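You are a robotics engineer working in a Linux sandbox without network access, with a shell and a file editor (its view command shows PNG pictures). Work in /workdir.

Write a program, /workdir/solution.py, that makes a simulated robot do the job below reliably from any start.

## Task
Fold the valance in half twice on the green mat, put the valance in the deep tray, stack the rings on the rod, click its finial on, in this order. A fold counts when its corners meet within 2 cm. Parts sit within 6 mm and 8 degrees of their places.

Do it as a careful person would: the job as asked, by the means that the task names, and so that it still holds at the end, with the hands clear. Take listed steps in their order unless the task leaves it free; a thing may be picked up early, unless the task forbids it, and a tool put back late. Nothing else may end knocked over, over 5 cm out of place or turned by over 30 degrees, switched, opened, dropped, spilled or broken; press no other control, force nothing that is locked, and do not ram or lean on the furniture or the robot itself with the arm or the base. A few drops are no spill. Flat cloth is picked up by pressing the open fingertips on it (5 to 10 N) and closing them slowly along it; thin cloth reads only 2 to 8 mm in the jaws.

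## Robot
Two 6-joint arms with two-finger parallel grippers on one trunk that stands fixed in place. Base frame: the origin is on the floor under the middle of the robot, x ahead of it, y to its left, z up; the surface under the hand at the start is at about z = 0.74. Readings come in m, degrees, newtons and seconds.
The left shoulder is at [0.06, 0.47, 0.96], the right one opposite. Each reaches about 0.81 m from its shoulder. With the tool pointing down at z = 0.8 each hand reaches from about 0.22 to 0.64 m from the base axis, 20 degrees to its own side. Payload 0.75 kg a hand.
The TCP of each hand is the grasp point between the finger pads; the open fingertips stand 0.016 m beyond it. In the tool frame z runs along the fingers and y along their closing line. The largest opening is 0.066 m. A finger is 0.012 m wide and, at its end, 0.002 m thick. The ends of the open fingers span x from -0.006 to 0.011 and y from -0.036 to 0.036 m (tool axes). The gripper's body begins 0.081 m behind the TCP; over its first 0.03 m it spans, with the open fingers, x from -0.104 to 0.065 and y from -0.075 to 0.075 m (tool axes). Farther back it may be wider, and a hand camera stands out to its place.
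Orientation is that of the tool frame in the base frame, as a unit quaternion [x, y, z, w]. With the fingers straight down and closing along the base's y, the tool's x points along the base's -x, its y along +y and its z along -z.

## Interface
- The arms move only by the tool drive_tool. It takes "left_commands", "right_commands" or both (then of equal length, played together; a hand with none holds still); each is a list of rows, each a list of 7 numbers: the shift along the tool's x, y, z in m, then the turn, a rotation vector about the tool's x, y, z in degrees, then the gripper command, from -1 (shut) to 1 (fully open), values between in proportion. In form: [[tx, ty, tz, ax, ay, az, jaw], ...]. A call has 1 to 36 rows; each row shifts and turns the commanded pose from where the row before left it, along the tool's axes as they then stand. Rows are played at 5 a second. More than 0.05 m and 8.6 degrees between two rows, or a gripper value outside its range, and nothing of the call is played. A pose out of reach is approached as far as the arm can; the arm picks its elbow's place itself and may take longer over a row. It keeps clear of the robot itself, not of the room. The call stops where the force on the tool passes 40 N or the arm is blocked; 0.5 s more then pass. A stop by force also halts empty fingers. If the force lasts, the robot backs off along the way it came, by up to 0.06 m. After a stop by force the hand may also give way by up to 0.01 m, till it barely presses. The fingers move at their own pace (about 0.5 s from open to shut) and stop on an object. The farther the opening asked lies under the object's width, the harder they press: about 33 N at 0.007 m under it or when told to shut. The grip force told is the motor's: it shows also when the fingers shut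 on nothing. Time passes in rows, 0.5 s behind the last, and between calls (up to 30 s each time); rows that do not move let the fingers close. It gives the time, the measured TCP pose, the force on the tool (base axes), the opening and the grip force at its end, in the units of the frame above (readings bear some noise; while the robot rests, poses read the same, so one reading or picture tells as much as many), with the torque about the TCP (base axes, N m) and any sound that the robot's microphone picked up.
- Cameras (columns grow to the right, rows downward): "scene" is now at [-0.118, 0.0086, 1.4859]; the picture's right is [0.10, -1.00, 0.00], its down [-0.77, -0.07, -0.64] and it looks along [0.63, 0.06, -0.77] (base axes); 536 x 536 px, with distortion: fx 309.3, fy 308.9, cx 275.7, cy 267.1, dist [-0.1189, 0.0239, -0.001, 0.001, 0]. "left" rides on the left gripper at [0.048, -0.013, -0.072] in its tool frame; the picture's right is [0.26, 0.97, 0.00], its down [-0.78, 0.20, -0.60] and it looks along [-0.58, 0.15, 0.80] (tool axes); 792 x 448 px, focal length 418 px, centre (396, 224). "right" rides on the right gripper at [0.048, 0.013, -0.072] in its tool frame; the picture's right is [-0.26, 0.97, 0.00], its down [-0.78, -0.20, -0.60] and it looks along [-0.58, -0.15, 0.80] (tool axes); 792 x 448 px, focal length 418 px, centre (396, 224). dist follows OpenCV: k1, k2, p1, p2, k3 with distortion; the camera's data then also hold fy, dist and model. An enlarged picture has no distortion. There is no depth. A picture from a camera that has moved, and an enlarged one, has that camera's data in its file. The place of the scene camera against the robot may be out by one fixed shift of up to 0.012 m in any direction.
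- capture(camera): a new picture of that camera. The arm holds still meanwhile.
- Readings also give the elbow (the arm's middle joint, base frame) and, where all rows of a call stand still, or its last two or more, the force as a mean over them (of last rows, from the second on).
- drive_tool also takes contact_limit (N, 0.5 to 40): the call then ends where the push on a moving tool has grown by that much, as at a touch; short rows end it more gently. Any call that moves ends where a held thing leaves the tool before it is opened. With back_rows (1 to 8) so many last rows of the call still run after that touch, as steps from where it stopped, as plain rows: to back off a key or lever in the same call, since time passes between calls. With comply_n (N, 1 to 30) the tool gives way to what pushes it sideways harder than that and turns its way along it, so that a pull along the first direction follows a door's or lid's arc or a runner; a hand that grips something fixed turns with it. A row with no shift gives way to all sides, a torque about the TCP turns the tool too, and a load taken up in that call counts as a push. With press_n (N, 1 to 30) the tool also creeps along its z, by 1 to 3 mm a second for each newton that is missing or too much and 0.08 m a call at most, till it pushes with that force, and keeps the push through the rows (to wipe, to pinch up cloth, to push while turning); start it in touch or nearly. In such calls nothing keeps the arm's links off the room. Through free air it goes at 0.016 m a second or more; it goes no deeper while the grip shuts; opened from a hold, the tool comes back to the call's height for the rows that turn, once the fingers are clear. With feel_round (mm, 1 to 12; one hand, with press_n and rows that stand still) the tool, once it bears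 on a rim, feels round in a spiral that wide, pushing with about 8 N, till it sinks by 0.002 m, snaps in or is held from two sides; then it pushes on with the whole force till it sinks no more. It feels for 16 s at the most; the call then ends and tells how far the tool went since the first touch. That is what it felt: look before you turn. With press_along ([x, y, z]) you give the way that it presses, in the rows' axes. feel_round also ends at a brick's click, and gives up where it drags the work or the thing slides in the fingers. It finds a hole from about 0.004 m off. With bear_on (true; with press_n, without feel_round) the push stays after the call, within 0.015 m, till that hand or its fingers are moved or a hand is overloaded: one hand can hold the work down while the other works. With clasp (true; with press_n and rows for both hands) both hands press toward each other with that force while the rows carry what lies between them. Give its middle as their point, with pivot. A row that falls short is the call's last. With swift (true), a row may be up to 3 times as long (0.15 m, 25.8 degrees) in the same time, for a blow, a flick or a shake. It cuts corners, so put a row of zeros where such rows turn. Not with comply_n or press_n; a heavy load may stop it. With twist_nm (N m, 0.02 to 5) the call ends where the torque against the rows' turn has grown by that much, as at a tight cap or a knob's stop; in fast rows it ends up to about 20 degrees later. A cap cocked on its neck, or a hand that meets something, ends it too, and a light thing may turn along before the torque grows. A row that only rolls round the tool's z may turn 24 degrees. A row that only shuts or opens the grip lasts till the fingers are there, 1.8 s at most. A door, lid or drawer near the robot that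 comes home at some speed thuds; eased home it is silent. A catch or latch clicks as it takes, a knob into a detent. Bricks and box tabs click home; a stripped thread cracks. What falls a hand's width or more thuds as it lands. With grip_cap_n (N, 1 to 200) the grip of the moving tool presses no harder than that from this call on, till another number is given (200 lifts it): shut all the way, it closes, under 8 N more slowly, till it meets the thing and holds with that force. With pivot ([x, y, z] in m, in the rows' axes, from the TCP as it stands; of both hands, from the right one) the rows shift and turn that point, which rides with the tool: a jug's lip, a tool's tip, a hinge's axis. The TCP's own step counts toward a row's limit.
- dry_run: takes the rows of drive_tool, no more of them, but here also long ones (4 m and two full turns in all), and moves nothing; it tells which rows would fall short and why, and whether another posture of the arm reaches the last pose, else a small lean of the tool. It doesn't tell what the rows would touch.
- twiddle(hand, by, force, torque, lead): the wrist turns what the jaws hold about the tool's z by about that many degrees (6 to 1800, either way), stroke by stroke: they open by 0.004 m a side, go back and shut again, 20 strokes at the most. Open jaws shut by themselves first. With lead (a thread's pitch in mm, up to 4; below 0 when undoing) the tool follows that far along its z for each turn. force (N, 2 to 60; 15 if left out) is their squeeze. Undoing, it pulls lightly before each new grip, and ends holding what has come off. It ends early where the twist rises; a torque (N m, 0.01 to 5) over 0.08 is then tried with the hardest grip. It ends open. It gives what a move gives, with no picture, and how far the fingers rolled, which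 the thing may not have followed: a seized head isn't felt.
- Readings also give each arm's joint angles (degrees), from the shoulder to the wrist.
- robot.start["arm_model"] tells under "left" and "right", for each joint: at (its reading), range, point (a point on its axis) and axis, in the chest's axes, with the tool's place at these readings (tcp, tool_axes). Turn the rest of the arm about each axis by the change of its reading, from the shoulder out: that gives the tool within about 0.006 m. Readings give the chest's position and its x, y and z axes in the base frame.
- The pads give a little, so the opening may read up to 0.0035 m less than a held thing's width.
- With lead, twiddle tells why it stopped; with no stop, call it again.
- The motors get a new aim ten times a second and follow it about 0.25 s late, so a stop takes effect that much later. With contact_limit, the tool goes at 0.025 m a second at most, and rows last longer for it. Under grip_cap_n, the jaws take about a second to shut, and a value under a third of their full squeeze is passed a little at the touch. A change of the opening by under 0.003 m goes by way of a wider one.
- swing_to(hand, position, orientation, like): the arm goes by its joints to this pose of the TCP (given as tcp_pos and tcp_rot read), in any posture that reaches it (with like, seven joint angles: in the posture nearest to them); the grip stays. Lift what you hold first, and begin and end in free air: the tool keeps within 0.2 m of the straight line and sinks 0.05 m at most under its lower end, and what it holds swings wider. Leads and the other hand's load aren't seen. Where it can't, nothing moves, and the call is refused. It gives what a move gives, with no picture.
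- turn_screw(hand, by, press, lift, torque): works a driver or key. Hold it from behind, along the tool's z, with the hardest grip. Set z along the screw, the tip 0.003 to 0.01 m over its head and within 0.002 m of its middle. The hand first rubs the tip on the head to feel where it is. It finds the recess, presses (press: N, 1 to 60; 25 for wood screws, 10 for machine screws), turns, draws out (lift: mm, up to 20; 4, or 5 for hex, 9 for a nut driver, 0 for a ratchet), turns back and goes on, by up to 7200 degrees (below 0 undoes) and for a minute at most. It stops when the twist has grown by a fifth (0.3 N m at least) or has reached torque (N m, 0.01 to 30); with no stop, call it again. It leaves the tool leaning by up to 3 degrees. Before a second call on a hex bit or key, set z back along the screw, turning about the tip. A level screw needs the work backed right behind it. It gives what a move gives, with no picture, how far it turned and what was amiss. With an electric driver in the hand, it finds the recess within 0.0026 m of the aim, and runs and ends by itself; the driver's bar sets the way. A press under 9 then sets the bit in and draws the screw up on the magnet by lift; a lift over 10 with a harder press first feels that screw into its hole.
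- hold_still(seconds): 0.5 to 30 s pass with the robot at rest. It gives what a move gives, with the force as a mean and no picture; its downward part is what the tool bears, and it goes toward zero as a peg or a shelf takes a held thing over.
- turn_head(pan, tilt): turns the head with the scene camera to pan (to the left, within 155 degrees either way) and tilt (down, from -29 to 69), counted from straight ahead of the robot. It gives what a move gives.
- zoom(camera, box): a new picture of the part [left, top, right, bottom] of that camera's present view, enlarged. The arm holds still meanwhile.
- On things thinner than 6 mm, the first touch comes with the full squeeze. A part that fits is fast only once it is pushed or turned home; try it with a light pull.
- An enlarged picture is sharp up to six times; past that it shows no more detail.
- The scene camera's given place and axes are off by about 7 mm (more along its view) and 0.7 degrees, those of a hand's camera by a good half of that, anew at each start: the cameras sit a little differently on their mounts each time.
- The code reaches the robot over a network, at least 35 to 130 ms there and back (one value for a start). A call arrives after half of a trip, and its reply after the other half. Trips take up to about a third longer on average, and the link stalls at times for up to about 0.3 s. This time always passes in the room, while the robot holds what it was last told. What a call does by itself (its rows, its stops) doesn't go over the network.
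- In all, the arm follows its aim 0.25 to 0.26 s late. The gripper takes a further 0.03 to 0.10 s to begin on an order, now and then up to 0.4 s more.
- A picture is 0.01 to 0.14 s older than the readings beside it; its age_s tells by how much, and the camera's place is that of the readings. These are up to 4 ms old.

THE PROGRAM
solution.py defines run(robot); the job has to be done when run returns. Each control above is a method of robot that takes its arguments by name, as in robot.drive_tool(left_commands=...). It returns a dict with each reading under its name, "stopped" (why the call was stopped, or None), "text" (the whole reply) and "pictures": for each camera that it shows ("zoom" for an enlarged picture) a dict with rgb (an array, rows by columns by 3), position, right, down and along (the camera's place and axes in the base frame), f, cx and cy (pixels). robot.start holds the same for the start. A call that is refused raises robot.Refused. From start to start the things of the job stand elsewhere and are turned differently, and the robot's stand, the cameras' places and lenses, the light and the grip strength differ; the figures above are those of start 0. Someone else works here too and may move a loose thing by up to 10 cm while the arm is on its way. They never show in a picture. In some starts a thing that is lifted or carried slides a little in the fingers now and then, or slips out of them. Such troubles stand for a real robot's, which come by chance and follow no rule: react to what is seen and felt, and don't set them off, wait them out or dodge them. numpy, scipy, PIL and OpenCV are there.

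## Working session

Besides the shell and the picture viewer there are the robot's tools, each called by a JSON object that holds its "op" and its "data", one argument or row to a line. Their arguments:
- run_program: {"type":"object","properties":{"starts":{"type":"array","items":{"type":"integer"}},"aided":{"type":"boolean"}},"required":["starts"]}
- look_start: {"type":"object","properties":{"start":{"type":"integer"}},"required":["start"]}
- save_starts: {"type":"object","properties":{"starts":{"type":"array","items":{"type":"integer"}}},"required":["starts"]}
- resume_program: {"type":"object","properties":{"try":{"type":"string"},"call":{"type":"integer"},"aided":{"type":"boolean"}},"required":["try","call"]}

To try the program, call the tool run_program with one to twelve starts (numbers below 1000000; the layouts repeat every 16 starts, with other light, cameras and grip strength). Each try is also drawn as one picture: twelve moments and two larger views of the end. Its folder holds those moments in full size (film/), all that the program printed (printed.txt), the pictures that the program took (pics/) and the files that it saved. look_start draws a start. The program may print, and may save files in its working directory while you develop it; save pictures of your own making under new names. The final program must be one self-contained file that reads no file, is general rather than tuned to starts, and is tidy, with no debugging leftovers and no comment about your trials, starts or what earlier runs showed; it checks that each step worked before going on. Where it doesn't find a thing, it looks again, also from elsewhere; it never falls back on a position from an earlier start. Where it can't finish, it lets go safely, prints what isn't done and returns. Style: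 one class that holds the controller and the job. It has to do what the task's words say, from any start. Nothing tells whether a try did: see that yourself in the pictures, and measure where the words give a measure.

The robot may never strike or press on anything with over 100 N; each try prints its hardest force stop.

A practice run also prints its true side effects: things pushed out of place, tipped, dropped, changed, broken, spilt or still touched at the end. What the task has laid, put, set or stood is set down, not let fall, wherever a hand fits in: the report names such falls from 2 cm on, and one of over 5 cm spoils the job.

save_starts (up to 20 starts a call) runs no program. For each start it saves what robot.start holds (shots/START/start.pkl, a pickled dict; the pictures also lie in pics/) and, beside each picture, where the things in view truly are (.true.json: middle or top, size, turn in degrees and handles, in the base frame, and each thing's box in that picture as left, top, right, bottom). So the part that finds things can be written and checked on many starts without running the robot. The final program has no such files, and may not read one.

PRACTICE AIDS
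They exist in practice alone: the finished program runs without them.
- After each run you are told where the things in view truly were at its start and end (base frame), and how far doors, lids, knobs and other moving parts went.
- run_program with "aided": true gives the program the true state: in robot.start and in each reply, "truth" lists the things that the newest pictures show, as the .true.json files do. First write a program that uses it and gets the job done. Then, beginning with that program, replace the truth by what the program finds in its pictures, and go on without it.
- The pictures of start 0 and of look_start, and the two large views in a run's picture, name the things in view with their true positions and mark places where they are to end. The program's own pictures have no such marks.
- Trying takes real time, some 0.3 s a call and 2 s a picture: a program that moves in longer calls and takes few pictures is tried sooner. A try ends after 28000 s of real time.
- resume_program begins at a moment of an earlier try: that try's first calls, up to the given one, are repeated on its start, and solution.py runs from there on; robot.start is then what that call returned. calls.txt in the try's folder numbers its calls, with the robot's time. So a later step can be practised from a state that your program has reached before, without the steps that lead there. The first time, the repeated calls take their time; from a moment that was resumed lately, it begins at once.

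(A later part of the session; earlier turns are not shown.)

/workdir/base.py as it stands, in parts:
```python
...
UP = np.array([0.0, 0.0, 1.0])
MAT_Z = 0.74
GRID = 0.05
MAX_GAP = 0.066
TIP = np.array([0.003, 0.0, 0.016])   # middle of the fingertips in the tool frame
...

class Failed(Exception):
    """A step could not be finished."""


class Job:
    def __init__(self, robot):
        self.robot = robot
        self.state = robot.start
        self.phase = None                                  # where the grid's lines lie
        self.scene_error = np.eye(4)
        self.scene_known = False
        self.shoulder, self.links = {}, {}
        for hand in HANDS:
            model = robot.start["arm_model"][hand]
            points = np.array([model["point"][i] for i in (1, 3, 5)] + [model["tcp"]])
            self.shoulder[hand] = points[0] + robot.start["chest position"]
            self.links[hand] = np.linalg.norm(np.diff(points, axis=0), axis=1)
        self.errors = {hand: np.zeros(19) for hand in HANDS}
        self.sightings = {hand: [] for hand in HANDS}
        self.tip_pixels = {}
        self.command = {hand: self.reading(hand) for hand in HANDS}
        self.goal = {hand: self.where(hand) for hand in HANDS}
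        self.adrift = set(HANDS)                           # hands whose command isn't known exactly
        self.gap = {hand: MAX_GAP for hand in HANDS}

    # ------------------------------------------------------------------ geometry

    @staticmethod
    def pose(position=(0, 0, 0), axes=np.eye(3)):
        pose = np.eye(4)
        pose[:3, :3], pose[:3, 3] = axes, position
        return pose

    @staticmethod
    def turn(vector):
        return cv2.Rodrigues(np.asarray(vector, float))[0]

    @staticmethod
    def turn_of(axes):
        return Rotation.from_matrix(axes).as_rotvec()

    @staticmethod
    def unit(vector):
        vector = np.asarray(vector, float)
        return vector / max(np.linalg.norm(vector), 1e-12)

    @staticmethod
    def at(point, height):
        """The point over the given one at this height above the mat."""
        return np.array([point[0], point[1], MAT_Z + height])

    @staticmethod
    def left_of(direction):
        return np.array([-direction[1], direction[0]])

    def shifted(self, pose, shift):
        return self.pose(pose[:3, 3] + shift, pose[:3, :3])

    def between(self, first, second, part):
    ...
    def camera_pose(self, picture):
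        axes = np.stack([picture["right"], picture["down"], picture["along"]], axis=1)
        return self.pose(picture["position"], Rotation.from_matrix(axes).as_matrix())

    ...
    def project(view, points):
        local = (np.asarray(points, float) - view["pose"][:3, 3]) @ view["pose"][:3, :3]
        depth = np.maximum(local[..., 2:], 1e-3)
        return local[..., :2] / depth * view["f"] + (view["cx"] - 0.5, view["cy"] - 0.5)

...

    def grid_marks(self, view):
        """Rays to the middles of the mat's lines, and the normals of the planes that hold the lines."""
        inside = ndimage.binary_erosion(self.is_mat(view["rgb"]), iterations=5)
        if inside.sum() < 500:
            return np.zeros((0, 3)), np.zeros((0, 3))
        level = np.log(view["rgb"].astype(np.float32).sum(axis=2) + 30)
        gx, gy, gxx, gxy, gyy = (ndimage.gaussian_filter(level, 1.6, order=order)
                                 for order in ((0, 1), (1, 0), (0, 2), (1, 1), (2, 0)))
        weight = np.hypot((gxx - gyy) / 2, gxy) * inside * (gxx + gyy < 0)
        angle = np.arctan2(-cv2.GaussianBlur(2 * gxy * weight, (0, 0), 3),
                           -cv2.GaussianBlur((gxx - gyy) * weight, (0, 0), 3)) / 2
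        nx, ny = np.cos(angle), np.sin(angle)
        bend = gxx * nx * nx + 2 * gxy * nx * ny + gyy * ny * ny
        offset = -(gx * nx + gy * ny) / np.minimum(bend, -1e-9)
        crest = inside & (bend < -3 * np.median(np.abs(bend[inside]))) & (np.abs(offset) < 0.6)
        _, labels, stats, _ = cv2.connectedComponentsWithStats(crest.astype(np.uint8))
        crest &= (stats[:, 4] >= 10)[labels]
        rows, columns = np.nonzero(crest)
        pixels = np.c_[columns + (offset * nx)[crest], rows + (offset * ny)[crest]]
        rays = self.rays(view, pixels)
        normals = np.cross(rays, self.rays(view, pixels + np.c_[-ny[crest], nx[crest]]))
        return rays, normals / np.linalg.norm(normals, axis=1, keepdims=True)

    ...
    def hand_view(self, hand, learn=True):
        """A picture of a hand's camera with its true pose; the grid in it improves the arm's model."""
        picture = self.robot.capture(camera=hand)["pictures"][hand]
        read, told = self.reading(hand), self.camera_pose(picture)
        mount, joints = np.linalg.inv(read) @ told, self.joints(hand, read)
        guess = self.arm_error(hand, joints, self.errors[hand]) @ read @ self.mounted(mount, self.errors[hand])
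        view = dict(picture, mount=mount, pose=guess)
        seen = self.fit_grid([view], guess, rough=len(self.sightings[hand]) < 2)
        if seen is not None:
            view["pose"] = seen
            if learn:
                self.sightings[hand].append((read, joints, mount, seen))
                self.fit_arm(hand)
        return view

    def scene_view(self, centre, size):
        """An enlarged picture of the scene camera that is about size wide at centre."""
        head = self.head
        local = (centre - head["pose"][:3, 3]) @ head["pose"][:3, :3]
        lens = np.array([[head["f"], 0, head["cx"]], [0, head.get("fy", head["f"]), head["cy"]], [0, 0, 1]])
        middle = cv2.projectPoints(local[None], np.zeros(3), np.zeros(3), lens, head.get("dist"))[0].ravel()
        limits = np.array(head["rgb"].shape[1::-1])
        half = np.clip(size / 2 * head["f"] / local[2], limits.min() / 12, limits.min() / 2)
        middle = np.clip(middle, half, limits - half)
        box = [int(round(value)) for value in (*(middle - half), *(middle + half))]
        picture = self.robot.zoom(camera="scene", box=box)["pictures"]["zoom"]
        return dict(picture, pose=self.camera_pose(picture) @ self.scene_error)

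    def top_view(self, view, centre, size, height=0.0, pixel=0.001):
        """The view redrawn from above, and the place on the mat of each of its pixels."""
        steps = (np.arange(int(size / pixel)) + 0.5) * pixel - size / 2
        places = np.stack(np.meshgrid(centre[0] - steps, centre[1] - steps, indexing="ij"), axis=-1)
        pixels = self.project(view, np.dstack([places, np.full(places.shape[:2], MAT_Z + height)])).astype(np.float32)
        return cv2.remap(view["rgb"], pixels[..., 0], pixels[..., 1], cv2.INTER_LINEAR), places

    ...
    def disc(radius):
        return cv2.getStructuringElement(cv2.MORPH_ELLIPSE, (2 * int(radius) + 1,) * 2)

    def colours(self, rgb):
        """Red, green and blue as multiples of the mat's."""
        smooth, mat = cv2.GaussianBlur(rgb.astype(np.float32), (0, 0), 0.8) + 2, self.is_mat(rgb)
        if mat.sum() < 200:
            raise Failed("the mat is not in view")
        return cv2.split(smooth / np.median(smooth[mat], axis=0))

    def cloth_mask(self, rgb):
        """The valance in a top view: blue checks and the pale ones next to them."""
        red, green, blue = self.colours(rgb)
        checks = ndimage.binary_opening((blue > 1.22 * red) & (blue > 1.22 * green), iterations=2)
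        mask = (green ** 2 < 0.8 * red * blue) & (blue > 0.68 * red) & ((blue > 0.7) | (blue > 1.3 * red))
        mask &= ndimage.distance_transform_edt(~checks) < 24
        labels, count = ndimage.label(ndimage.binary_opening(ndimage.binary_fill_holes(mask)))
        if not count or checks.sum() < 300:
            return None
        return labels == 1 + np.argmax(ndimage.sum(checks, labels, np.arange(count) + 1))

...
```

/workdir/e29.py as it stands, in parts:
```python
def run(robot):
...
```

View /workdir/v/t.png

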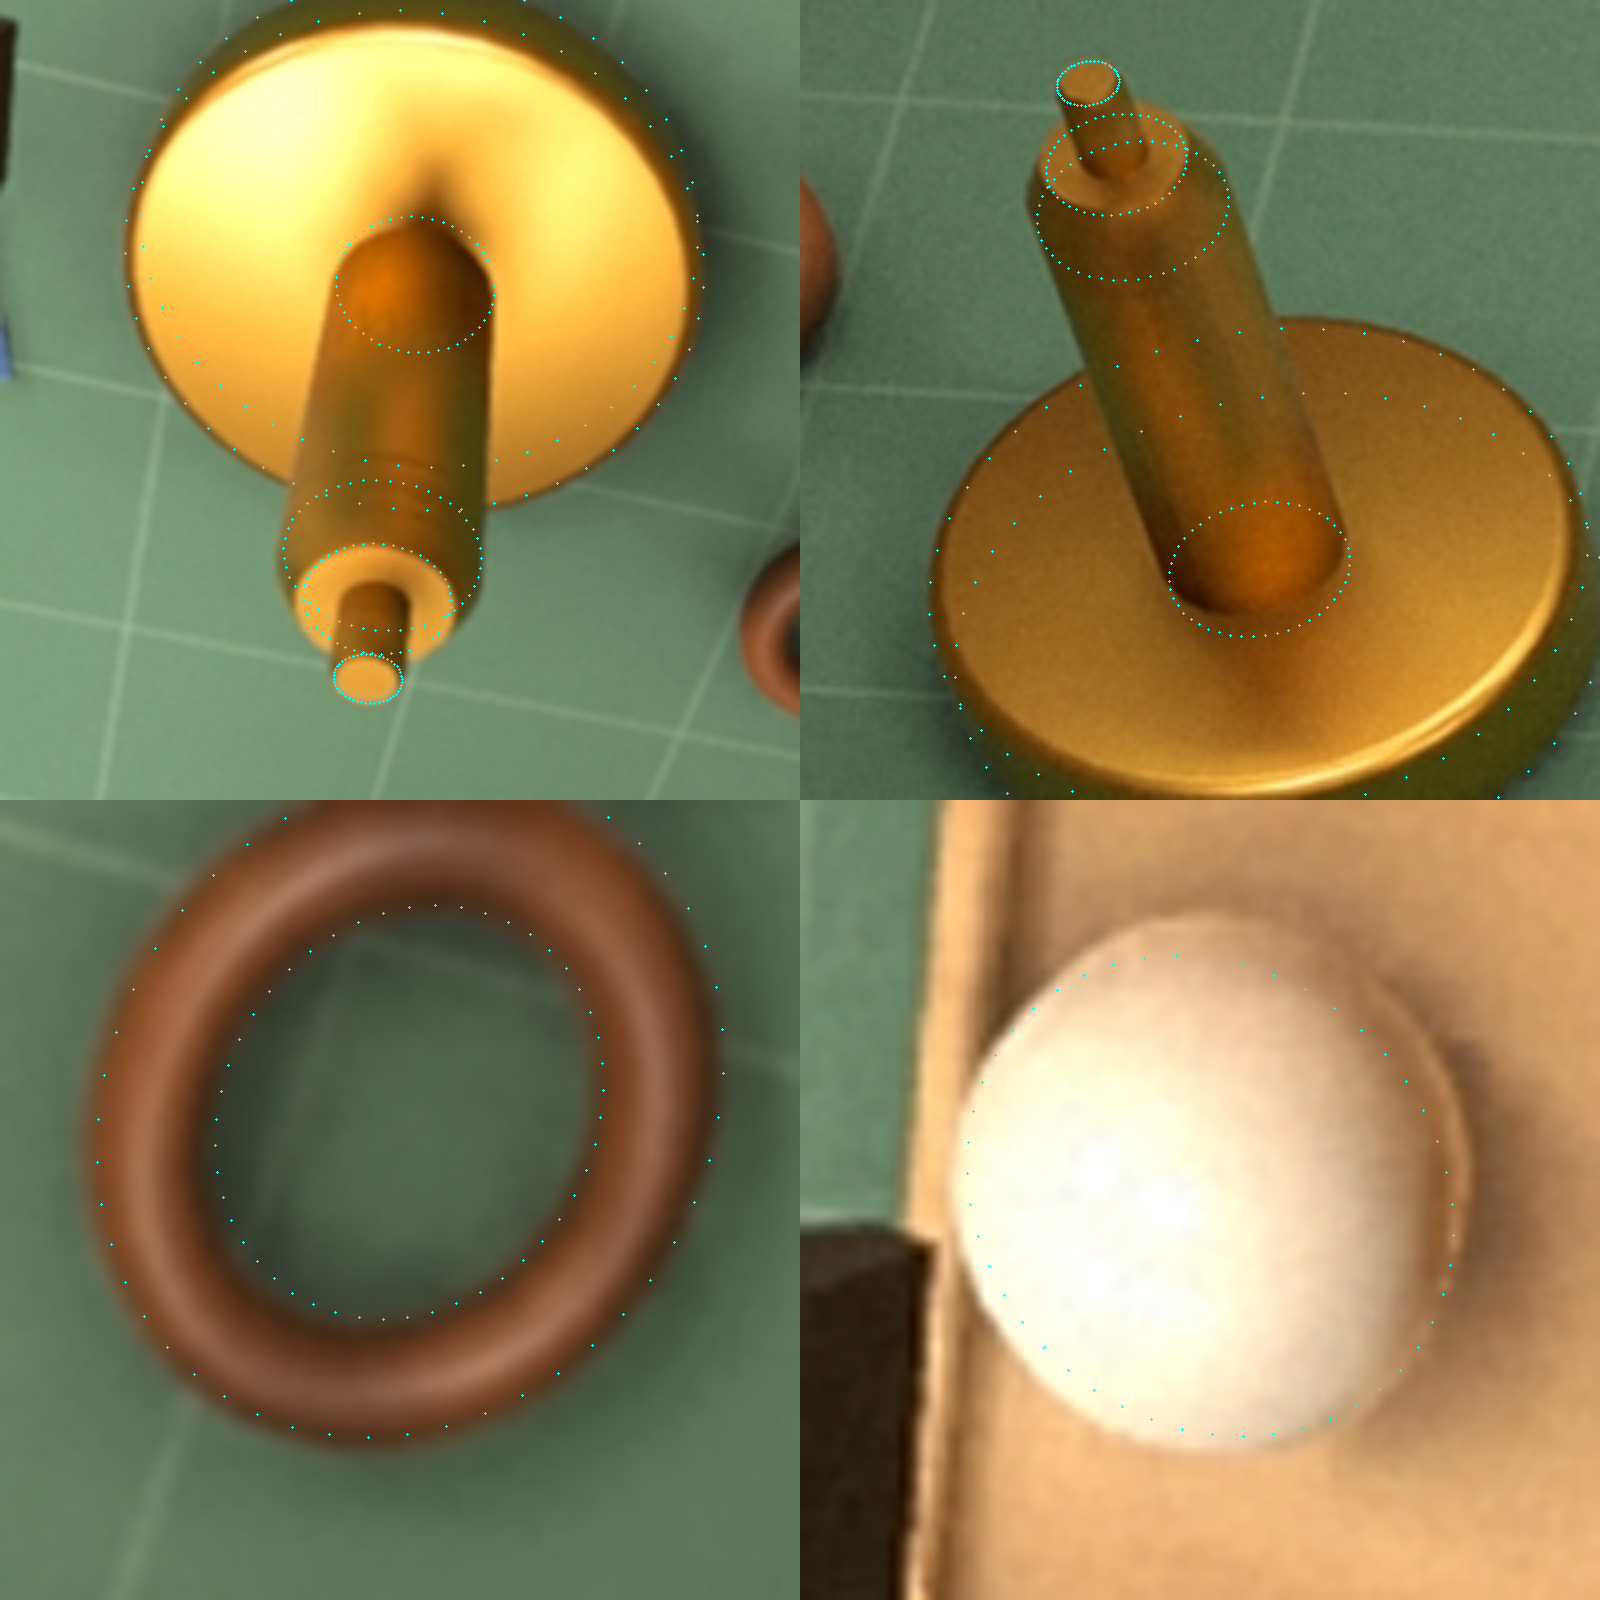

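```bash
cd /workdir; python3 - <<'E'
import re
s=open('src/00_head.py').read()
s=s.replace('''GRID = 0.05
''','''MAT_RGB = np.array([85.0, 122.0, 88.0], np.float32)   # pictures are balanced to give the mat this colour
GRID = 0.05
''')
s=s.replace('''

class Failed''','''

DEEP_TRAY = np.array([0.30, 0.24, 0.03])
RING_TRAY = np.array([0.21, 0.15, 0.009])
TRAY_FLOOR = 0.005
RING_RADIUS, RING_HEIGHT = 0.021, 0.010
BASE_RADIUS, BASE_HEIGHT = 0.040, 0.0145
SHAFT_RADIUS, SHAFT_TOP, PEG_TOP = 0.0113, 0.078, 0.089
BALL_RADIUS, BALL_MIDDLE = 0.017, 0.014


class Failed''')
s=s.replace('''        self.scene_known = False
''','''        self.gains = {}
''')
open('src/00_head.py','w').write(s)
s=open('src/20_cam.py').read()
a=s.index('    @staticmethod\n    def is_mat'); b=s.index('    def grid_marks')
s=s[:a]+'''    @staticmethod
    def colours(rgb):
        """Logarithms of red, green and blue as multiples of the mat's."""
        return cv2.split(np.log((cv2.GaussianBlur(rgb, (0, 0), 0.8) + 3) / (MAT_RGB + 3)))

    def is_mat(self, rgb):
        red, green, blue = self.colours(rgb)
        return (np.abs(red - green) < 0.24) & (np.abs(blue - green) < 0.2) & (green > -1.2)

    def balanced(self, camera, rgb):
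        """The picture without the camera's colour cast; at first the mat is taken to be its greenest bright part."""
        rgb = rgb.astype(np.float32)
        if camera not in self.gains:
            red, green, blue = self.colours(cv2.GaussianBlur(rgb, (0, 0), 2))
            bright = green > np.percentile(green, 90) - 0.9
            tint = np.stack([red - green, blue - green], axis=-1)[bright]
            greenest = tint[:, 0] + 0.25 * tint[:, 1]
            self.gains[camera] = MAT_RGB / np.median(rgb[bright][greenest < np.percentile(greenest, 15)], axis=0)
        mat = self.is_mat(rgb * self.gains[camera])
        if mat.mean() > 0.05:
            self.gains[camera] = MAT_RGB / np.median(rgb[mat], axis=0)
        return rgb * self.gains[camera]

'''+s[b:]
s=s.replace('view["rgb"].astype(np.float32).sum','view["rgb"].sum')
open('src/20_cam.py','w').write(s)
s=open('src/50_look.py').read()
s=s.replace('view = dict(picture, mount=mount, pose=guess)','view = dict(picture, rgb=self.balanced(hand, picture["rgb"]), mount=mount, pose=guess)')
s=s.replace('return dict(picture, pose=self.camera_pose(picture) @ self.scene_error)','return dict(picture, rgb=self.balanced("scene", picture["rgb"]), pose=self.camera_pose(picture) @ self.scene_error)')
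open('src/50_look.py','w').write(s)
s=open('src/55_find.py').read()
a=s.index('    def colours'); b=s.index('    def cloth_mask')
s=s[:a]+s[b:]
s=s.replace('red, green, blue = self.colours(rgb)','red, green, blue = np.exp(self.colours(rgb))')
open('src/55_find.py','w').write(s)
E
cat > src/53_locate.py <<'E'
    # ------------------------------------------------------------------ finding solid things

    @staticmethod
    def lathe(profile, angles=range(0, 360, 10)):
        """Points of a (radius, height) profile turned about the vertical."""
        return np.array([(radius * np.cos(angle), radius * np.sin(angle), height)
                         for radius, height in profile for angle in np.radians(angles)])

    def shape(self, kind):
        """A thing as convex parts, with the origin under its middle."""
        arc = np.radians(np.arange(-90, 270, 30))
        if kind == "ring":
            section = np.c_[RING_RADIUS - 0.0038 + 0.0038 * np.cos(arc), RING_HEIGHT / 2 * (1 + np.sin(arc))]
            return [self.lathe(section, (start, start + 15)) for start in range(0, 360, 15)]
        if kind == "rod":
            stack = [(RING_RADIUS, BASE_HEIGHT), (RING_RADIUS, BASE_HEIGHT + (self.stacked - 0.3) * RING_HEIGHT)]
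            return [self.lathe(profile) for profile in (
                [(BASE_RADIUS, 0), (BASE_RADIUS, BASE_HEIGHT - 0.001)], stack,
                [(SHAFT_RADIUS, 0), (SHAFT_RADIUS, SHAFT_TOP - 0.005), (0.0085, SHAFT_TOP)], [(0.004, 0), (0.004, PEG_TOP)])]
        if kind == "finial":
            arc = np.radians(np.arange(-45, 91, 15))
            return [self.lathe(BALL_RADIUS * np.c_[np.cos(arc), np.sin(arc)] + (0, BALL_MIDDLE))]
        size = DEEP_TRAY if kind == "deep tray" else RING_TRAY
        return [size * [(x, y, z) for x in (-0.5, 0.5) for y in (-0.5, 0.5) for z in (0, 1)]]

    def likeness(self, kind, rgb):
        """How much each pixel looks like the thing, from -1 to 1; the dark fingers and the picture's margin say nothing."""
        red, green, blue = self.colours(rgb)
        if kind == "ring":
            likeness = (red - 2 * green - 0.65) / 0.35
        elif kind == "finial":
            likeness = (blue - 0.35) / 0.45
        elif kind == "rod":
            likeness = (np.hypot(red - green, blue - green) - 0.35) / 0.2
        else:
            likeness = (np.minimum(red - green, red - blue) - 0.28) / 0.15
        hidden = cv2.dilate((np.maximum(red, green) < -0.75).astype(np.uint8), self.disc(2))
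        return np.clip(likeness, -1, 1) * (1 - hidden), 1.0 - hidden.astype(np.float32)

    def stencil(self, view, parts, foot, level, pixel):
        """A filter for the outline that the parts, standing at foot, show in a top view drawn at this level."""
        eye, outlines = view["pose"][:3, 3], []
        for part in parts:
            rays = part + foot - eye
            outlines.append((foot - eye - rays * (MAT_Z + level - eye[2]) / rays[:, 2:])[:, 1::-1] / pixel)
        half = int(np.abs(np.vstack(outlines)).max()) + 8
        inside = np.zeros((3 * (2 * half + 1),) * 2, np.uint8)
        for outline in outlines:
            cv2.fillConvexPoly(inside, cv2.convexHull(np.int32(np.round(16 * (3 * (outline + half) + 1)))), 1, shift=4)
        depth = (cv2.distanceTransform(inside, cv2.DIST_L2, 5) - cv2.distanceTransform(1 - inside, cv2.DIST_L2, 5)) / 3
        return cv2.resize(depth * np.exp(-depth ** 2 / 8), (2 * half + 1,) * 2, interpolation=cv2.INTER_AREA)

    def locate(self, view, kind, near, search, floor=0.0, yaws=(0.0,), pixel=0.0005):
        """The places within search of near where the view shows such a thing, as (score, place, yaw), best first."""
        parts = self.shape(kind)
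        level = floor + parts[0][:, 2].mean()
        stencils = [self.stencil(view, [part @ self.turn(np.radians(yaw) * UP).T for part in parts],
                                 self.at(near, floor), level, pixel) for yaw in yaws]
        steps, most = int(search / pixel) + 1, max(map(len, stencils))
        rgb, _ = self.top_view(view, near, (most + 2 * steps) * pixel, level, pixel)
        likeness, seen = self.likeness(kind, rgb)
        scores = []
        for stencil in stencils:
            stencil = np.pad(stencil, (most - len(stencil)) // 2)
            weight = cv2.matchTemplate(seen, np.abs(stencil), cv2.TM_CCORR)
            scores.append(cv2.matchTemplate(likeness, stencil, cv2.TM_CCORR) / np.maximum(weight, 0.35 * np.abs(stencil).sum()))
        best, found = np.max(scores, axis=0), []
        peaks = (best == ndimage.maximum_filter(best, int(0.05 / pixel))) & (best > 0.2)
        for row, column in np.argwhere(peaks[1:-1, 1:-1]) + 1:
            index = np.argmax([score[row, column] for score in scores])
            lines = scores[index][row - 1:row + 2, column], scores[index][row, column - 1:column + 2]
            fine = [(a - c) / min(2 * (a - 2 * b + c), -1e-6) for a, b, c in lines]
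            place = near[:2] - pixel * (np.array([row, column]) - steps + np.clip(fine, -1, 1))
            found.append((best[row, column], place, yaws[index]))
        return sorted(found, key=lambda item: -item[0])
E
sed -i 's/steps = (np.arange(int(size \/ pixel)) + 0.5)/steps = (np.arange(round(size \/ pixel)) + 0.5)/' src/50_look.py
cat > t_loc.py <<'E'
import pickle,cv2,numpy as np,subprocess,time
subprocess.run('cat src/[0-8]*.py > base.py',shell=True)
from base import *
np.set_printoptions(precision=1,suppress=True,linewidth=220)
for s in (1,2,4,5,6,7,10,12,13,15):
    D=pickle.load(open(f'runs/037_start{s}/D.pkl','rb')); j=Job.__new__(Job); j.gains={}; j.stacked=0
    for k in ('rings','all','cloth','tray','rod'): D[k]['rgb']=j.balanced('scene',D[k]['rgb'])
    for k in ('h1','h2'): D[k]['rgb']=j.balanced('left',D[k]['rgb'])
    T=lambda n:[(np.array(t['centre'])+D['off'],t) for k,t in D['truth'].items() if k[0]==n]
    print('---',s,(1/j.gains['scene']*MAT_RGB),(1/j.gains['left']*MAT_RGB))
    t0=time.time()
    for kind,name,k,c in (('deep tray','deep tray','tray',(0.43,-0.33)),('ring tray','curtain ring tray','rings',(0.36,0.36))):
        f=j.locate(D[k],kind,np.array(c),0.15,yaws=np.arange(-90,90,3),pixel=0.003); g=j.locate(D[k],kind,f[0][1],0.01,yaws=f[0][2]+np.arange(-3,3.1,0.5),pixel=0.001)[0]
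        p,t=T(name)[0]; print(kind,[round(float(x[0]),2) for x in f[:3]],round(g[0],2),(g[1]-p[:2])*1000,g[2]-t['yaw']-90,end=' | ')
    print(round(time.time()-t0,1))
    for kind,name in (('ring','curtain ring'),('rod','curtain ring rod'),('finial','ball finial')):
        f=j.locate(D['rings'],kind,np.array([0.46,0.43]),0.26,0.002,pixel=0.001); tr=T(name)
        print(' ',kind,[(round(float(x[0]),2),int(min(np.linalg.norm(x[1]-p[:2]) for p,_ in tr)*1000)) for x in f[:len(tr)+2]],end=' hand: ')
        for k in ('h1','h2'):
            for p,t in tr:
                px=j.project(D[k],p)
                if not (30<px[0]<760 and 20<px[1]<430): continue
                g=j.locate(D[k],kind,p[:2]+[0.002,-0.001],0.012,t['foot_top_z'][0]-MAT_Z)
                print((round(float(g[0][0]),2),((g[0][1]-p[:2])*1000).round(1).tolist()) if g else None,end='')
        print()
E
python3 t_loc.py
```

```text
--- 1 [ 81. 104.  77.] [110. 136. 105.]
deep tray [0.93, 0.38, 0.28] 0.72 [ 0.5 -2.1] -0.5 | ring tray [0.96, 0.35, 0.22] 0.9 [-0.1 -0.6] -0.5 | 0.8
  ring [(0.76, 3), (0.71, 2), (0.65, 1), (0.65, 1), (0.64, 2)] hand: (0.47, [-0.1, -0.3])(0.62, [0.6, -0.7])(0.62, [0.4, -0.2])(0.54, [0.0, 0.1])(0.57, [0.1, 0.4])(0.65, [0.5, -0.7])
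  rod [(0.58, 1)] hand: (0.4, [0.3, -1.0])(0.82, [0.0, -0.2])
  finial [(0.37, 231), (0.36, 3), (0.34, 111)] hand: 
--- 2 [ 89. 115.  87.] [104. 132. 101.]
deep tray [0.88, 0.29] 0.73 [ 0.2 -1.5] -0.5 | ring tray [0.9, 0.36, 0.3] 0.89 [-0.4 -0.4] 0.0 | 0.8
  ring [(0.71, 3), (0.6, 2), (0.59, 1), (0.59, 2), (0.53, 2)] hand: (0.54, [0.9, -0.3])(0.43, [0.7, -1.0])(0.59, [0.1, -0.0])(0.56, [0.2, 0.1])(0.54, [0.7, 0.4])(0.57, [1.3, 0.1])
  rod [(0.55, 0)] hand: (0.51, [0.7, -0.8])(0.82, [0.4, 0.1])
  finial [(0.43, 2), (0.33, 300), (0.32, 330)] hand: 
--- 4 [78. 98. 72.] [ 92. 114.  82.]
deep tray [0.91, 0.42, 0.4] 0.69 [ 0.7 -1.4] 0.0 | ring tray [0.87, 0.47, 0.42] 0.73 [-0.9 -0.5] 0.0 | 0.7
  ring [(0.74, 3), (0.7, 3), (0.69, 1), (0.65, 1), (0.64, 2)] hand: (0.65, [0.3, 0.3])(0.66, [0.5, -0.3])(0.4, [0.8, -0.0])(0.69, [0.7, -0.2])
  rod [(0.57, 0)] hand: (0.63, [1.0, -0.8])(0.85, [0.4, 0.0])
  finial [(0.54, 1), (0.35, 246), (0.33, 246)] hand: (0.41, [0.0, -0.1])
--- 5 [ 89. 111.  83.] [ 92. 118.  88.]
deep tray [0.9, 0.33, 0.32] 0.63 [-0.  -0.8] -0.5 | ring tray [0.92, 0.34, 0.29] 0.87 [-0.5 -0.6] 0.5 | 0.8
  ring [(0.7, 1), (0.64, 2), (0.61, 1), (0.59, 1), (0.52, 0)] hand: (0.6, [0.5, 0.4])
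  rod [(0.6, 0)] hand: (0.75, [1.3, -0.4])(0.83, [0.7, 0.0])
  finial [(0.46, 4), (0.33, 308), (0.33, 453)] hand: (0.31, [2.1, -6.9])
--- 6 [79. 94. 67.] [ 96. 124.  95.]
deep tray [0.92, 0.43, 0.42] 0.8 [ 0.7 -1. ] 0.0 | ring tray [0.97, 0.52, 0.29] 0.89 [ 0.2 -0.6] -0.5 | 0.8
  ring [(0.65, 4), (0.61, 2), (0.58, 0), (0.45, 1), (0.39, 2)] hand: (0.47, [0.3, -0.1])(0.52, [0.3, 0.2])(0.58, [-0.2, 0.2])(0.49, [-0.4, 0.3])
  rod [(0.63, 1)] hand: (0.75, [0.9, 0.2])(0.82, [0.1, 0.3])
  finial [(0.51, 4), (0.34, 328), (0.33, 327)] hand: (0.36, [0.3, -0.8])
--- 7 [ 81. 103.  76.] [156.  99.  49.]
deep tray [0.92, 0.43, 0.42] 0.71 [ 0.3 -1.5] 0.0 | ring tray [0.94, 0.45, 0.35] 0.88 [ 0.1 -0.1] 0.5 | 0.8
  ring [(0.7, 2), (0.6, 1), (0.6, 2), (0.48, 2), (0.48, 2)] hand: NoneNoneNoneNoneNoneNone
  rod [(0.63, 1)] hand: NoneNone
  finial [(0.49, 0), (0.35, 509), (0.34, 495)] hand: NoneNone
--- 10 [77. 97. 72.] [ 91. 113.  84.]
deep tray [0.88, 0.42, 0.27] 0.73 [ 0.1 -1.9] 0.0 | ring tray [0.95, 0.37, 0.36] 0.89 [-0.  -0.6] 0.0 | 0.8
  ring [(0.67, 3), (0.6, 0), (0.5, 1), (0.48, 2), (0.45, 2)] hand: (0.57, [0.1, -0.3])(0.62, [0.8, -0.2])(0.64, [1.1, -0.1])
  rod [(0.69, 1)] hand: (0.86, [0.6, 0.1])(0.85, [0.2, 0.1])
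  finial [(0.62, 80), (0.46, 1), (0.33, 196)] hand: (0.33, [1.6, 0.6])
--- 12 [71. 91. 66.] [ 91. 112.  81.]
deep tray [0.92, 0.43, 0.32] 0.73 [ 0.3 -1.5] 0.5 | ring tray [0.92, 0.42, 0.37] 0.89 [-0.2  0.1] 0.0 | 0.8
  ring [(0.81, 2), (0.64, 2), (0.64, 1), (0.54, 1), (0.49, 1)] hand: (0.43, [-0.7, -0.3])(0.25, [-1.0, 0.5])
  rod [(0.66, 1)] hand: (0.79, [0.5, -0.1])(0.83, [-0.0, 0.0])
  finial [(0.54, 2), (0.33, 354), (0.33, 401)] hand: (0.29, [0.0, -1.2])
--- 13 [ 79. 100.  74.] [ 94. 122.  93.]
deep tray [0.87, 0.46, 0.42] 0.77 [ 0.1 -0.7] -0.5 | ring tray [0.94, 0.41, 0.39] 0.89 [-0.6  0.3] -0.5 | 0.8
  ring [(0.75, 3), (0.69, 3), (0.61, 2), (0.59, 0), (0.52, 1), (0.39, 132)] hand: (0.49, [0.7, 0.7])(0.5, [0.4, -0.2])(0.61, [0.1, 0.5])(0.62, [-0.1, 0.4])(0.67, [0.5, 0.3])(0.26, [-2.8, 3.5])
  rod [(0.87, 0)] hand: (0.85, [0.8, 0.6])(0.83, [0.7, 0.4])
  finial [(0.6, 234), (0.39, 1), (0.35, 103)] hand: 
--- 15 [ 82. 109.  82.] [102. 127.  93.]
deep tray [0.88, 0.45, 0.35] 0.69 [ 0.4 -1.7] -0.5 | ring tray [0.82, 0.42, 0.41] 0.71 [-0.5 -0.2] 0.5 | 0.8
  ring [(0.74, 2), (0.66, 2), (0.64, 2), (0.63, 1), (0.52, 1)] hand: (0.59, [0.8, -0.4])(0.55, [-0.1, 0.4])(0.62, [0.8, 0.0])(0.65, [0.6, 0.1])
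  rod [(0.56, 1)] hand: (0.76, [0.8, -1.5])(0.83, [0.6, -0.7])
  finial [(0.5, 2), (0.33, 222), (0.33, 202)] hand: (0.46, [-0.0, -1.4])
```

```bash
cd /workdir; ls; wc -l src/*.py dev.py; cat mk.sh; cat src/00_head.py src/10_geom.py src/20_cam.py
```

```text
__pycache__
base.py
dev.py
e1.py
e10.py
e11.py
e12.py
e13.py
e14.py
e15.py
e16.py
e17.py
e18.py
e19.py
e2.py
e20.py
e21.py
e22.py
e23.py
e24.py
e25.py
e26.py
e27.py
e28.py
e29.py
e3.py
e4.py
e5.py
e6.py
e7.py
e8.py
e9.py
fitarm.py
grid.py
mk.sh
pics
runs
sheet.py
shots
solution.py
src
start0
t.py
t_cal.py
t_cl.py
t_col.py
t_fr.py
t_geo.py
t_loc.py
tips.py
tools.py
v
   59 src/00_head.py
   47 src/10_geom.py
  121 src/20_cam.py
   91 src/30_arm.py
   99 src/40_move.py
   62 src/50_look.py
   75 src/53_locate.py
   34 src/55_find.py
   48 src/60_cloth.py
  186 dev.py
  822 total
#!/bin/bash
# mk.sh exp.py : development build
cd /workdir; cat src/[0-8]*.py dev.py $1 > solution.py; python3 -m py_compile solution.py
"""Open out and fold a valance, lay it in the deep tray, stack the rings on the rod, click the finial on.

All places are kept in the frame of the cutting mat, whose printed grid serves to correct the
cameras and, through the hand cameras, the arms.  Poses are 4 x 4 matrices; a hand's pose is that
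of the point between its fingertips.
"""
import cv2
import numpy as np
from scipy import ndimage
from scipy.optimize import least_squares
from scipy.spatial.transform import Rotation

HANDS = ("left", "right")
UP = np.array([0.0, 0.0, 1.0])
MAT_Z = 0.74
MAT_RGB = np.array([85.0, 122.0, 88.0], np.float32)   # pictures are balanced to give the mat this colour
GRID = 0.05
MAX_GAP = 0.066
TIP = np.array([0.003, 0.0, 0.016])   # middle of the fingertips in the tool frame
PLEAT = 0.031                         # length of cloth that a pinch gathers
PINCH_GAP = 0.042
PRESS = 0.002                         # how far below the surface the fingertips are sent, for 5 to 10 N
REACH = 0.578                         # shoulder to wrist, with the elbow still a little bent


DEEP_TRAY = np.array([0.30, 0.24, 0.03])
RING_TRAY = np.array([0.21, 0.15, 0.009])
TRAY_FLOOR = 0.005
RING_RADIUS, RING_HEIGHT = 0.021, 0.010
BASE_RADIUS, BASE_HEIGHT = 0.040, 0.0145
SHAFT_RADIUS, SHAFT_TOP, PEG_TOP = 0.0113, 0.078, 0.089
BALL_RADIUS, BALL_MIDDLE = 0.017, 0.014


class Failed(Exception):
    """A step could not be finished."""


class Job:
    def __init__(self, robot):
        self.robot = robot
        self.state = robot.start
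        self.phase = None                                  # where the grid's lines lie
        self.scene_error = np.eye(4)
        self.gains = {}
        self.shoulder, self.links = {}, {}
        for hand in HANDS:
            model = robot.start["arm_model"][hand]
            points = np.array([model["point"][i] for i in (1, 3, 5)] + [model["tcp"]])
            self.shoulder[hand] = points[0] + robot.start["chest position"]
            self.links[hand] = np.linalg.norm(np.diff(points, axis=0), axis=1)
        self.errors = {hand: np.zeros(19) for hand in HANDS}
        self.sightings = {hand: [] for hand in HANDS}
        self.tip_pixels = {}
        self.command = {hand: self.reading(hand) for hand in HANDS}
        self.goal = {hand: self.where(hand) for hand in HANDS}
        self.adrift = set(HANDS)                           # hands whose command isn't known exactly
        self.gap = {hand: MAX_GAP for hand in HANDS}

    # ------------------------------------------------------------------ geometry

    @staticmethod
    def pose(position=(0, 0, 0), axes=np.eye(3)):
        pose = np.eye(4)
        pose[:3, :3], pose[:3, 3] = axes, position
        return pose

    @staticmethod
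    def turn(vector):
        return cv2.Rodrigues(np.asarray(vector, float))[0]

    @staticmethod
    def turn_of(axes):
        return Rotation.from_matrix(axes).as_rotvec()

    @staticmethod
    def unit(vector):
        vector = np.asarray(vector, float)
        return vector / max(np.linalg.norm(vector), 1e-12)

    @staticmethod
    def at(point, height):
        """The point over the given one at this height above the mat."""
        return np.array([point[0], point[1], MAT_Z + height])

    @staticmethod
    def left_of(direction):
        return np.array([-direction[1], direction[0]])

    def shifted(self, pose, shift):
        return self.pose(pose[:3, 3] + shift, pose[:3, :3])

    def between(self, first, second, part):
        turn = self.turn_of(second[:3, :3] @ first[:3, :3].T)
        return self.pose(first[:3, 3] + part * (second[:3, 3] - first[:3, 3]),
                         self.turn(part * turn) @ first[:3, :3])

    def apart(self, first, second):
        """Distance and angle in degrees between two poses."""
        return (np.linalg.norm(second[:3, 3] - first[:3, 3]),
                np.degrees(np.linalg.norm(self.turn_of(first[:3, :3].T @ second[:3, :3]))))

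    def downward(self, position, yaw=0.0, lean=0.0, roll=0.0):
        """Fingers down, the hand camera looking along yaw; the fingertips lean that way and roll to the left of it."""
        return self.pose(position, Rotation.from_euler("ZXY", [yaw, roll, 180 - lean], degrees=True).as_matrix())

    # ------------------------------------------------------------------ cameras

    def camera_pose(self, picture):
        axes = np.stack([picture["right"], picture["down"], picture["along"]], axis=1)
        return self.pose(picture["position"], Rotation.from_matrix(axes).as_matrix())

    @staticmethod
    def rays(view, pixels):
        """Directions of pixels in the camera's own axes."""
        pixels = np.asarray(pixels, float).reshape(-1, 2) + 0.5
        return np.c_[(pixels - (view["cx"], view["cy"])) / view["f"], np.ones(len(pixels))]

    @staticmethod
    def project(view, points):
        local = (np.asarray(points, float) - view["pose"][:3, 3]) @ view["pose"][:3, :3]
        depth = np.maximum(local[..., 2:], 1e-3)
        return local[..., :2] / depth * view["f"] + (view["cx"] - 0.5, view["cy"] - 0.5)

    def on_level(self, view, pixels, height):
        """Where the rays of pixels meet the level at this height above the mat."""
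        rays = self.rays(view, pixels) @ view["pose"][:3, :3].T
        origin = view["pose"][:3, 3]
        return origin + rays * (MAT_Z + height - origin[2]) / np.minimum(rays[:, 2:], -1e-3)

    @staticmethod
    def colours(rgb):
        """Logarithms of red, green and blue as multiples of the mat's."""
        return cv2.split(np.log((cv2.GaussianBlur(rgb, (0, 0), 0.8) + 3) / (MAT_RGB + 3)))

    def is_mat(self, rgb):
        red, green, blue = self.colours(rgb)
        return (np.abs(red - green) < 0.24) & (np.abs(blue - green) < 0.2) & (green > -1.2)

    def balanced(self, camera, rgb):
        """The picture without the camera's colour cast; at first the mat is taken to be its greenest bright part."""
        rgb = rgb.astype(np.float32)
        if camera not in self.gains:
            red, green, blue = self.colours(cv2.GaussianBlur(rgb, (0, 0), 2))
            bright = green > np.percentile(green, 90) - 0.9
            tint = np.stack([red - green, blue - green], axis=-1)[bright]
            greenest = tint[:, 0] + 0.25 * tint[:, 1]
            self.gains[camera] = MAT_RGB / np.median(rgb[bright][greenest < np.percentile(greenest, 15)], axis=0)
        mat = self.is_mat(rgb * self.gains[camera])
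        if mat.mean() > 0.05:
            self.gains[camera] = MAT_RGB / np.median(rgb[mat], axis=0)
        return rgb * self.gains[camera]

    def grid_marks(self, view):
        """Rays to the middles of the mat's lines, and the normals of the planes that hold the lines."""
        inside = ndimage.binary_erosion(self.is_mat(view["rgb"]), iterations=5)
        if inside.sum() < 500:
            return np.zeros((0, 3)), np.zeros((0, 3))
        level = np.log(view["rgb"].sum(axis=2) + 30)
        gx, gy, gxx, gxy, gyy = (ndimage.gaussian_filter(level, 1.6, order=order)
                                 for order in ((0, 1), (1, 0), (0, 2), (1, 1), (2, 0)))
        weight = np.hypot((gxx - gyy) / 2, gxy) * inside * (gxx + gyy < 0)
        angle = np.arctan2(-cv2.GaussianBlur(2 * gxy * weight, (0, 0), 3),
                           -cv2.GaussianBlur((gxx - gyy) * weight, (0, 0), 3)) / 2
        nx, ny = np.cos(angle), np.sin(angle)
        bend = gxx * nx * nx + 2 * gxy * nx * ny + gyy * ny * ny
        offset = -(gx * nx + gy * ny) / np.minimum(bend, -1e-9)
        crest = inside & (bend < -3 * np.median(np.abs(bend[inside]))) & (np.abs(offset) < 0.6)
        _, labels, stats, _ = cv2.connectedComponentsWithStats(crest.astype(np.uint8))
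        crest &= (stats[:, 4] >= 10)[labels]
        rows, columns = np.nonzero(crest)
        pixels = np.c_[columns + (offset * nx)[crest], rows + (offset * ny)[crest]]
        rays = self.rays(view, pixels)
        normals = np.cross(rays, self.rays(view, pixels + np.c_[-ny[crest], nx[crest]]))
        return rays, normals / np.linalg.norm(normals, axis=1, keepdims=True)

    def level_by_grid(self, rays, normals, axes):
        """Camera axes in which the mat's lines run along x and y."""
        for width in (0.12, 0.08, 0.05, 0.04, 0.03, 0.03):
            turned = normals @ axes.T
            along = np.eye(3)[(np.abs(turned[:, 1]) < np.abs(turned[:, 0])).astype(int)]
            miss = (turned * along).sum(axis=1)
            weight = ((rays @ axes.T)[:, 2] < -0.3) / (1 + (miss / width) ** 2) ** 2
            slope = np.cross(turned, along)
            step = np.linalg.solve(slope.T @ (slope * weight[:, None]) + 0.3 * np.eye(3), slope.T @ (weight * miss))
            axes = self.turn(-step) @ axes
        return axes

    def fit_grid(self, views, guess, rough):
        """The pose near the guess from which the views show the mat's grid, or None."""
        rays, normals = (np.vstack(part) for part in zip(*map(self.grid_marks, views)))
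        if len(rays) < 300:
            return None
        axes = self.level_by_grid(rays, normals, guess[:3, :3]) if rough else guess[:3, :3]
        turned = np.abs(normals @ axes.T)[:, :2]
        keep = (turned.min(axis=1) < 0.12) & ((rays @ axes.T)[:, 2] < -0.35)
        rays, across = rays[keep], turned[keep].argmax(axis=1)
        if np.bincount(across, minlength=2).min() < 100:
            return None
        each, sides = np.arange(len(rays)), np.eye(3)[across]
        down = rays @ axes.T
        spread = down[:, :2] / -down[:, 2:]
        heights = guess[2, 3] - MAT_Z + np.arange(-0.025, 0.025, 0.001)
        waves = np.exp(2j * np.pi / GRID * np.outer(heights, spread[each, across]) - (spread ** 2).sum(axis=1) / 2)
        sums = waves @ sides[:, :2]
        best = np.abs(sums).sum(axis=1).argmax()
        place = np.r_[-np.angle(sums[best]) * GRID / (2 * np.pi), heights[best]]
        for width in (8, 6, 4, 3, 2, 1.5, 1, 1):
            down = rays @ axes.T
            spread = down[:, :2] / -down[:, 2:]
            slant = spread[each, across]
            miss = (place[across] + place[2] * slant + GRID / 2) % GRID - GRID / 2
            pixel = place[2] * np.sqrt((1 + (spread ** 2).sum(axis=1)) * (1 + slant ** 2)) / views[0]["f"]
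            weight = 1 / (pixel * (1 + (miss / width / np.maximum(0.001, 0.7 * pixel)) ** 2)) ** 2
            push = place[2] * (sides + np.outer(slant, UP)) / -down[:, 2:]
            slope = np.c_[np.cross(down, push), sides[:, :2], slant]
            normal = slope.T @ (slope * weight[:, None]) + 1e3 * np.eye(6)
            step = -np.linalg.solve(normal, slope.T @ (weight * miss))
            axes, place = self.turn(step[:3]) @ axes, place + step[3:]
        doubt = np.sqrt(np.diag(np.linalg.inv(normal)))
        if np.mean(np.abs(miss) < 1.2 * pixel) < 0.9 or doubt[:3].max() > 0.002 or doubt[3:].max() > 0.0012:
            return None
        if self.phase is None:
            self.phase = guess[:2, 3] - place[:2]
        shift = (place[:2] + self.phase - guess[:2, 3] + GRID / 2) % GRID - GRID / 2
        return self.pose(self.at(guess[:2, 3] + shift, place[2]), axes)
```

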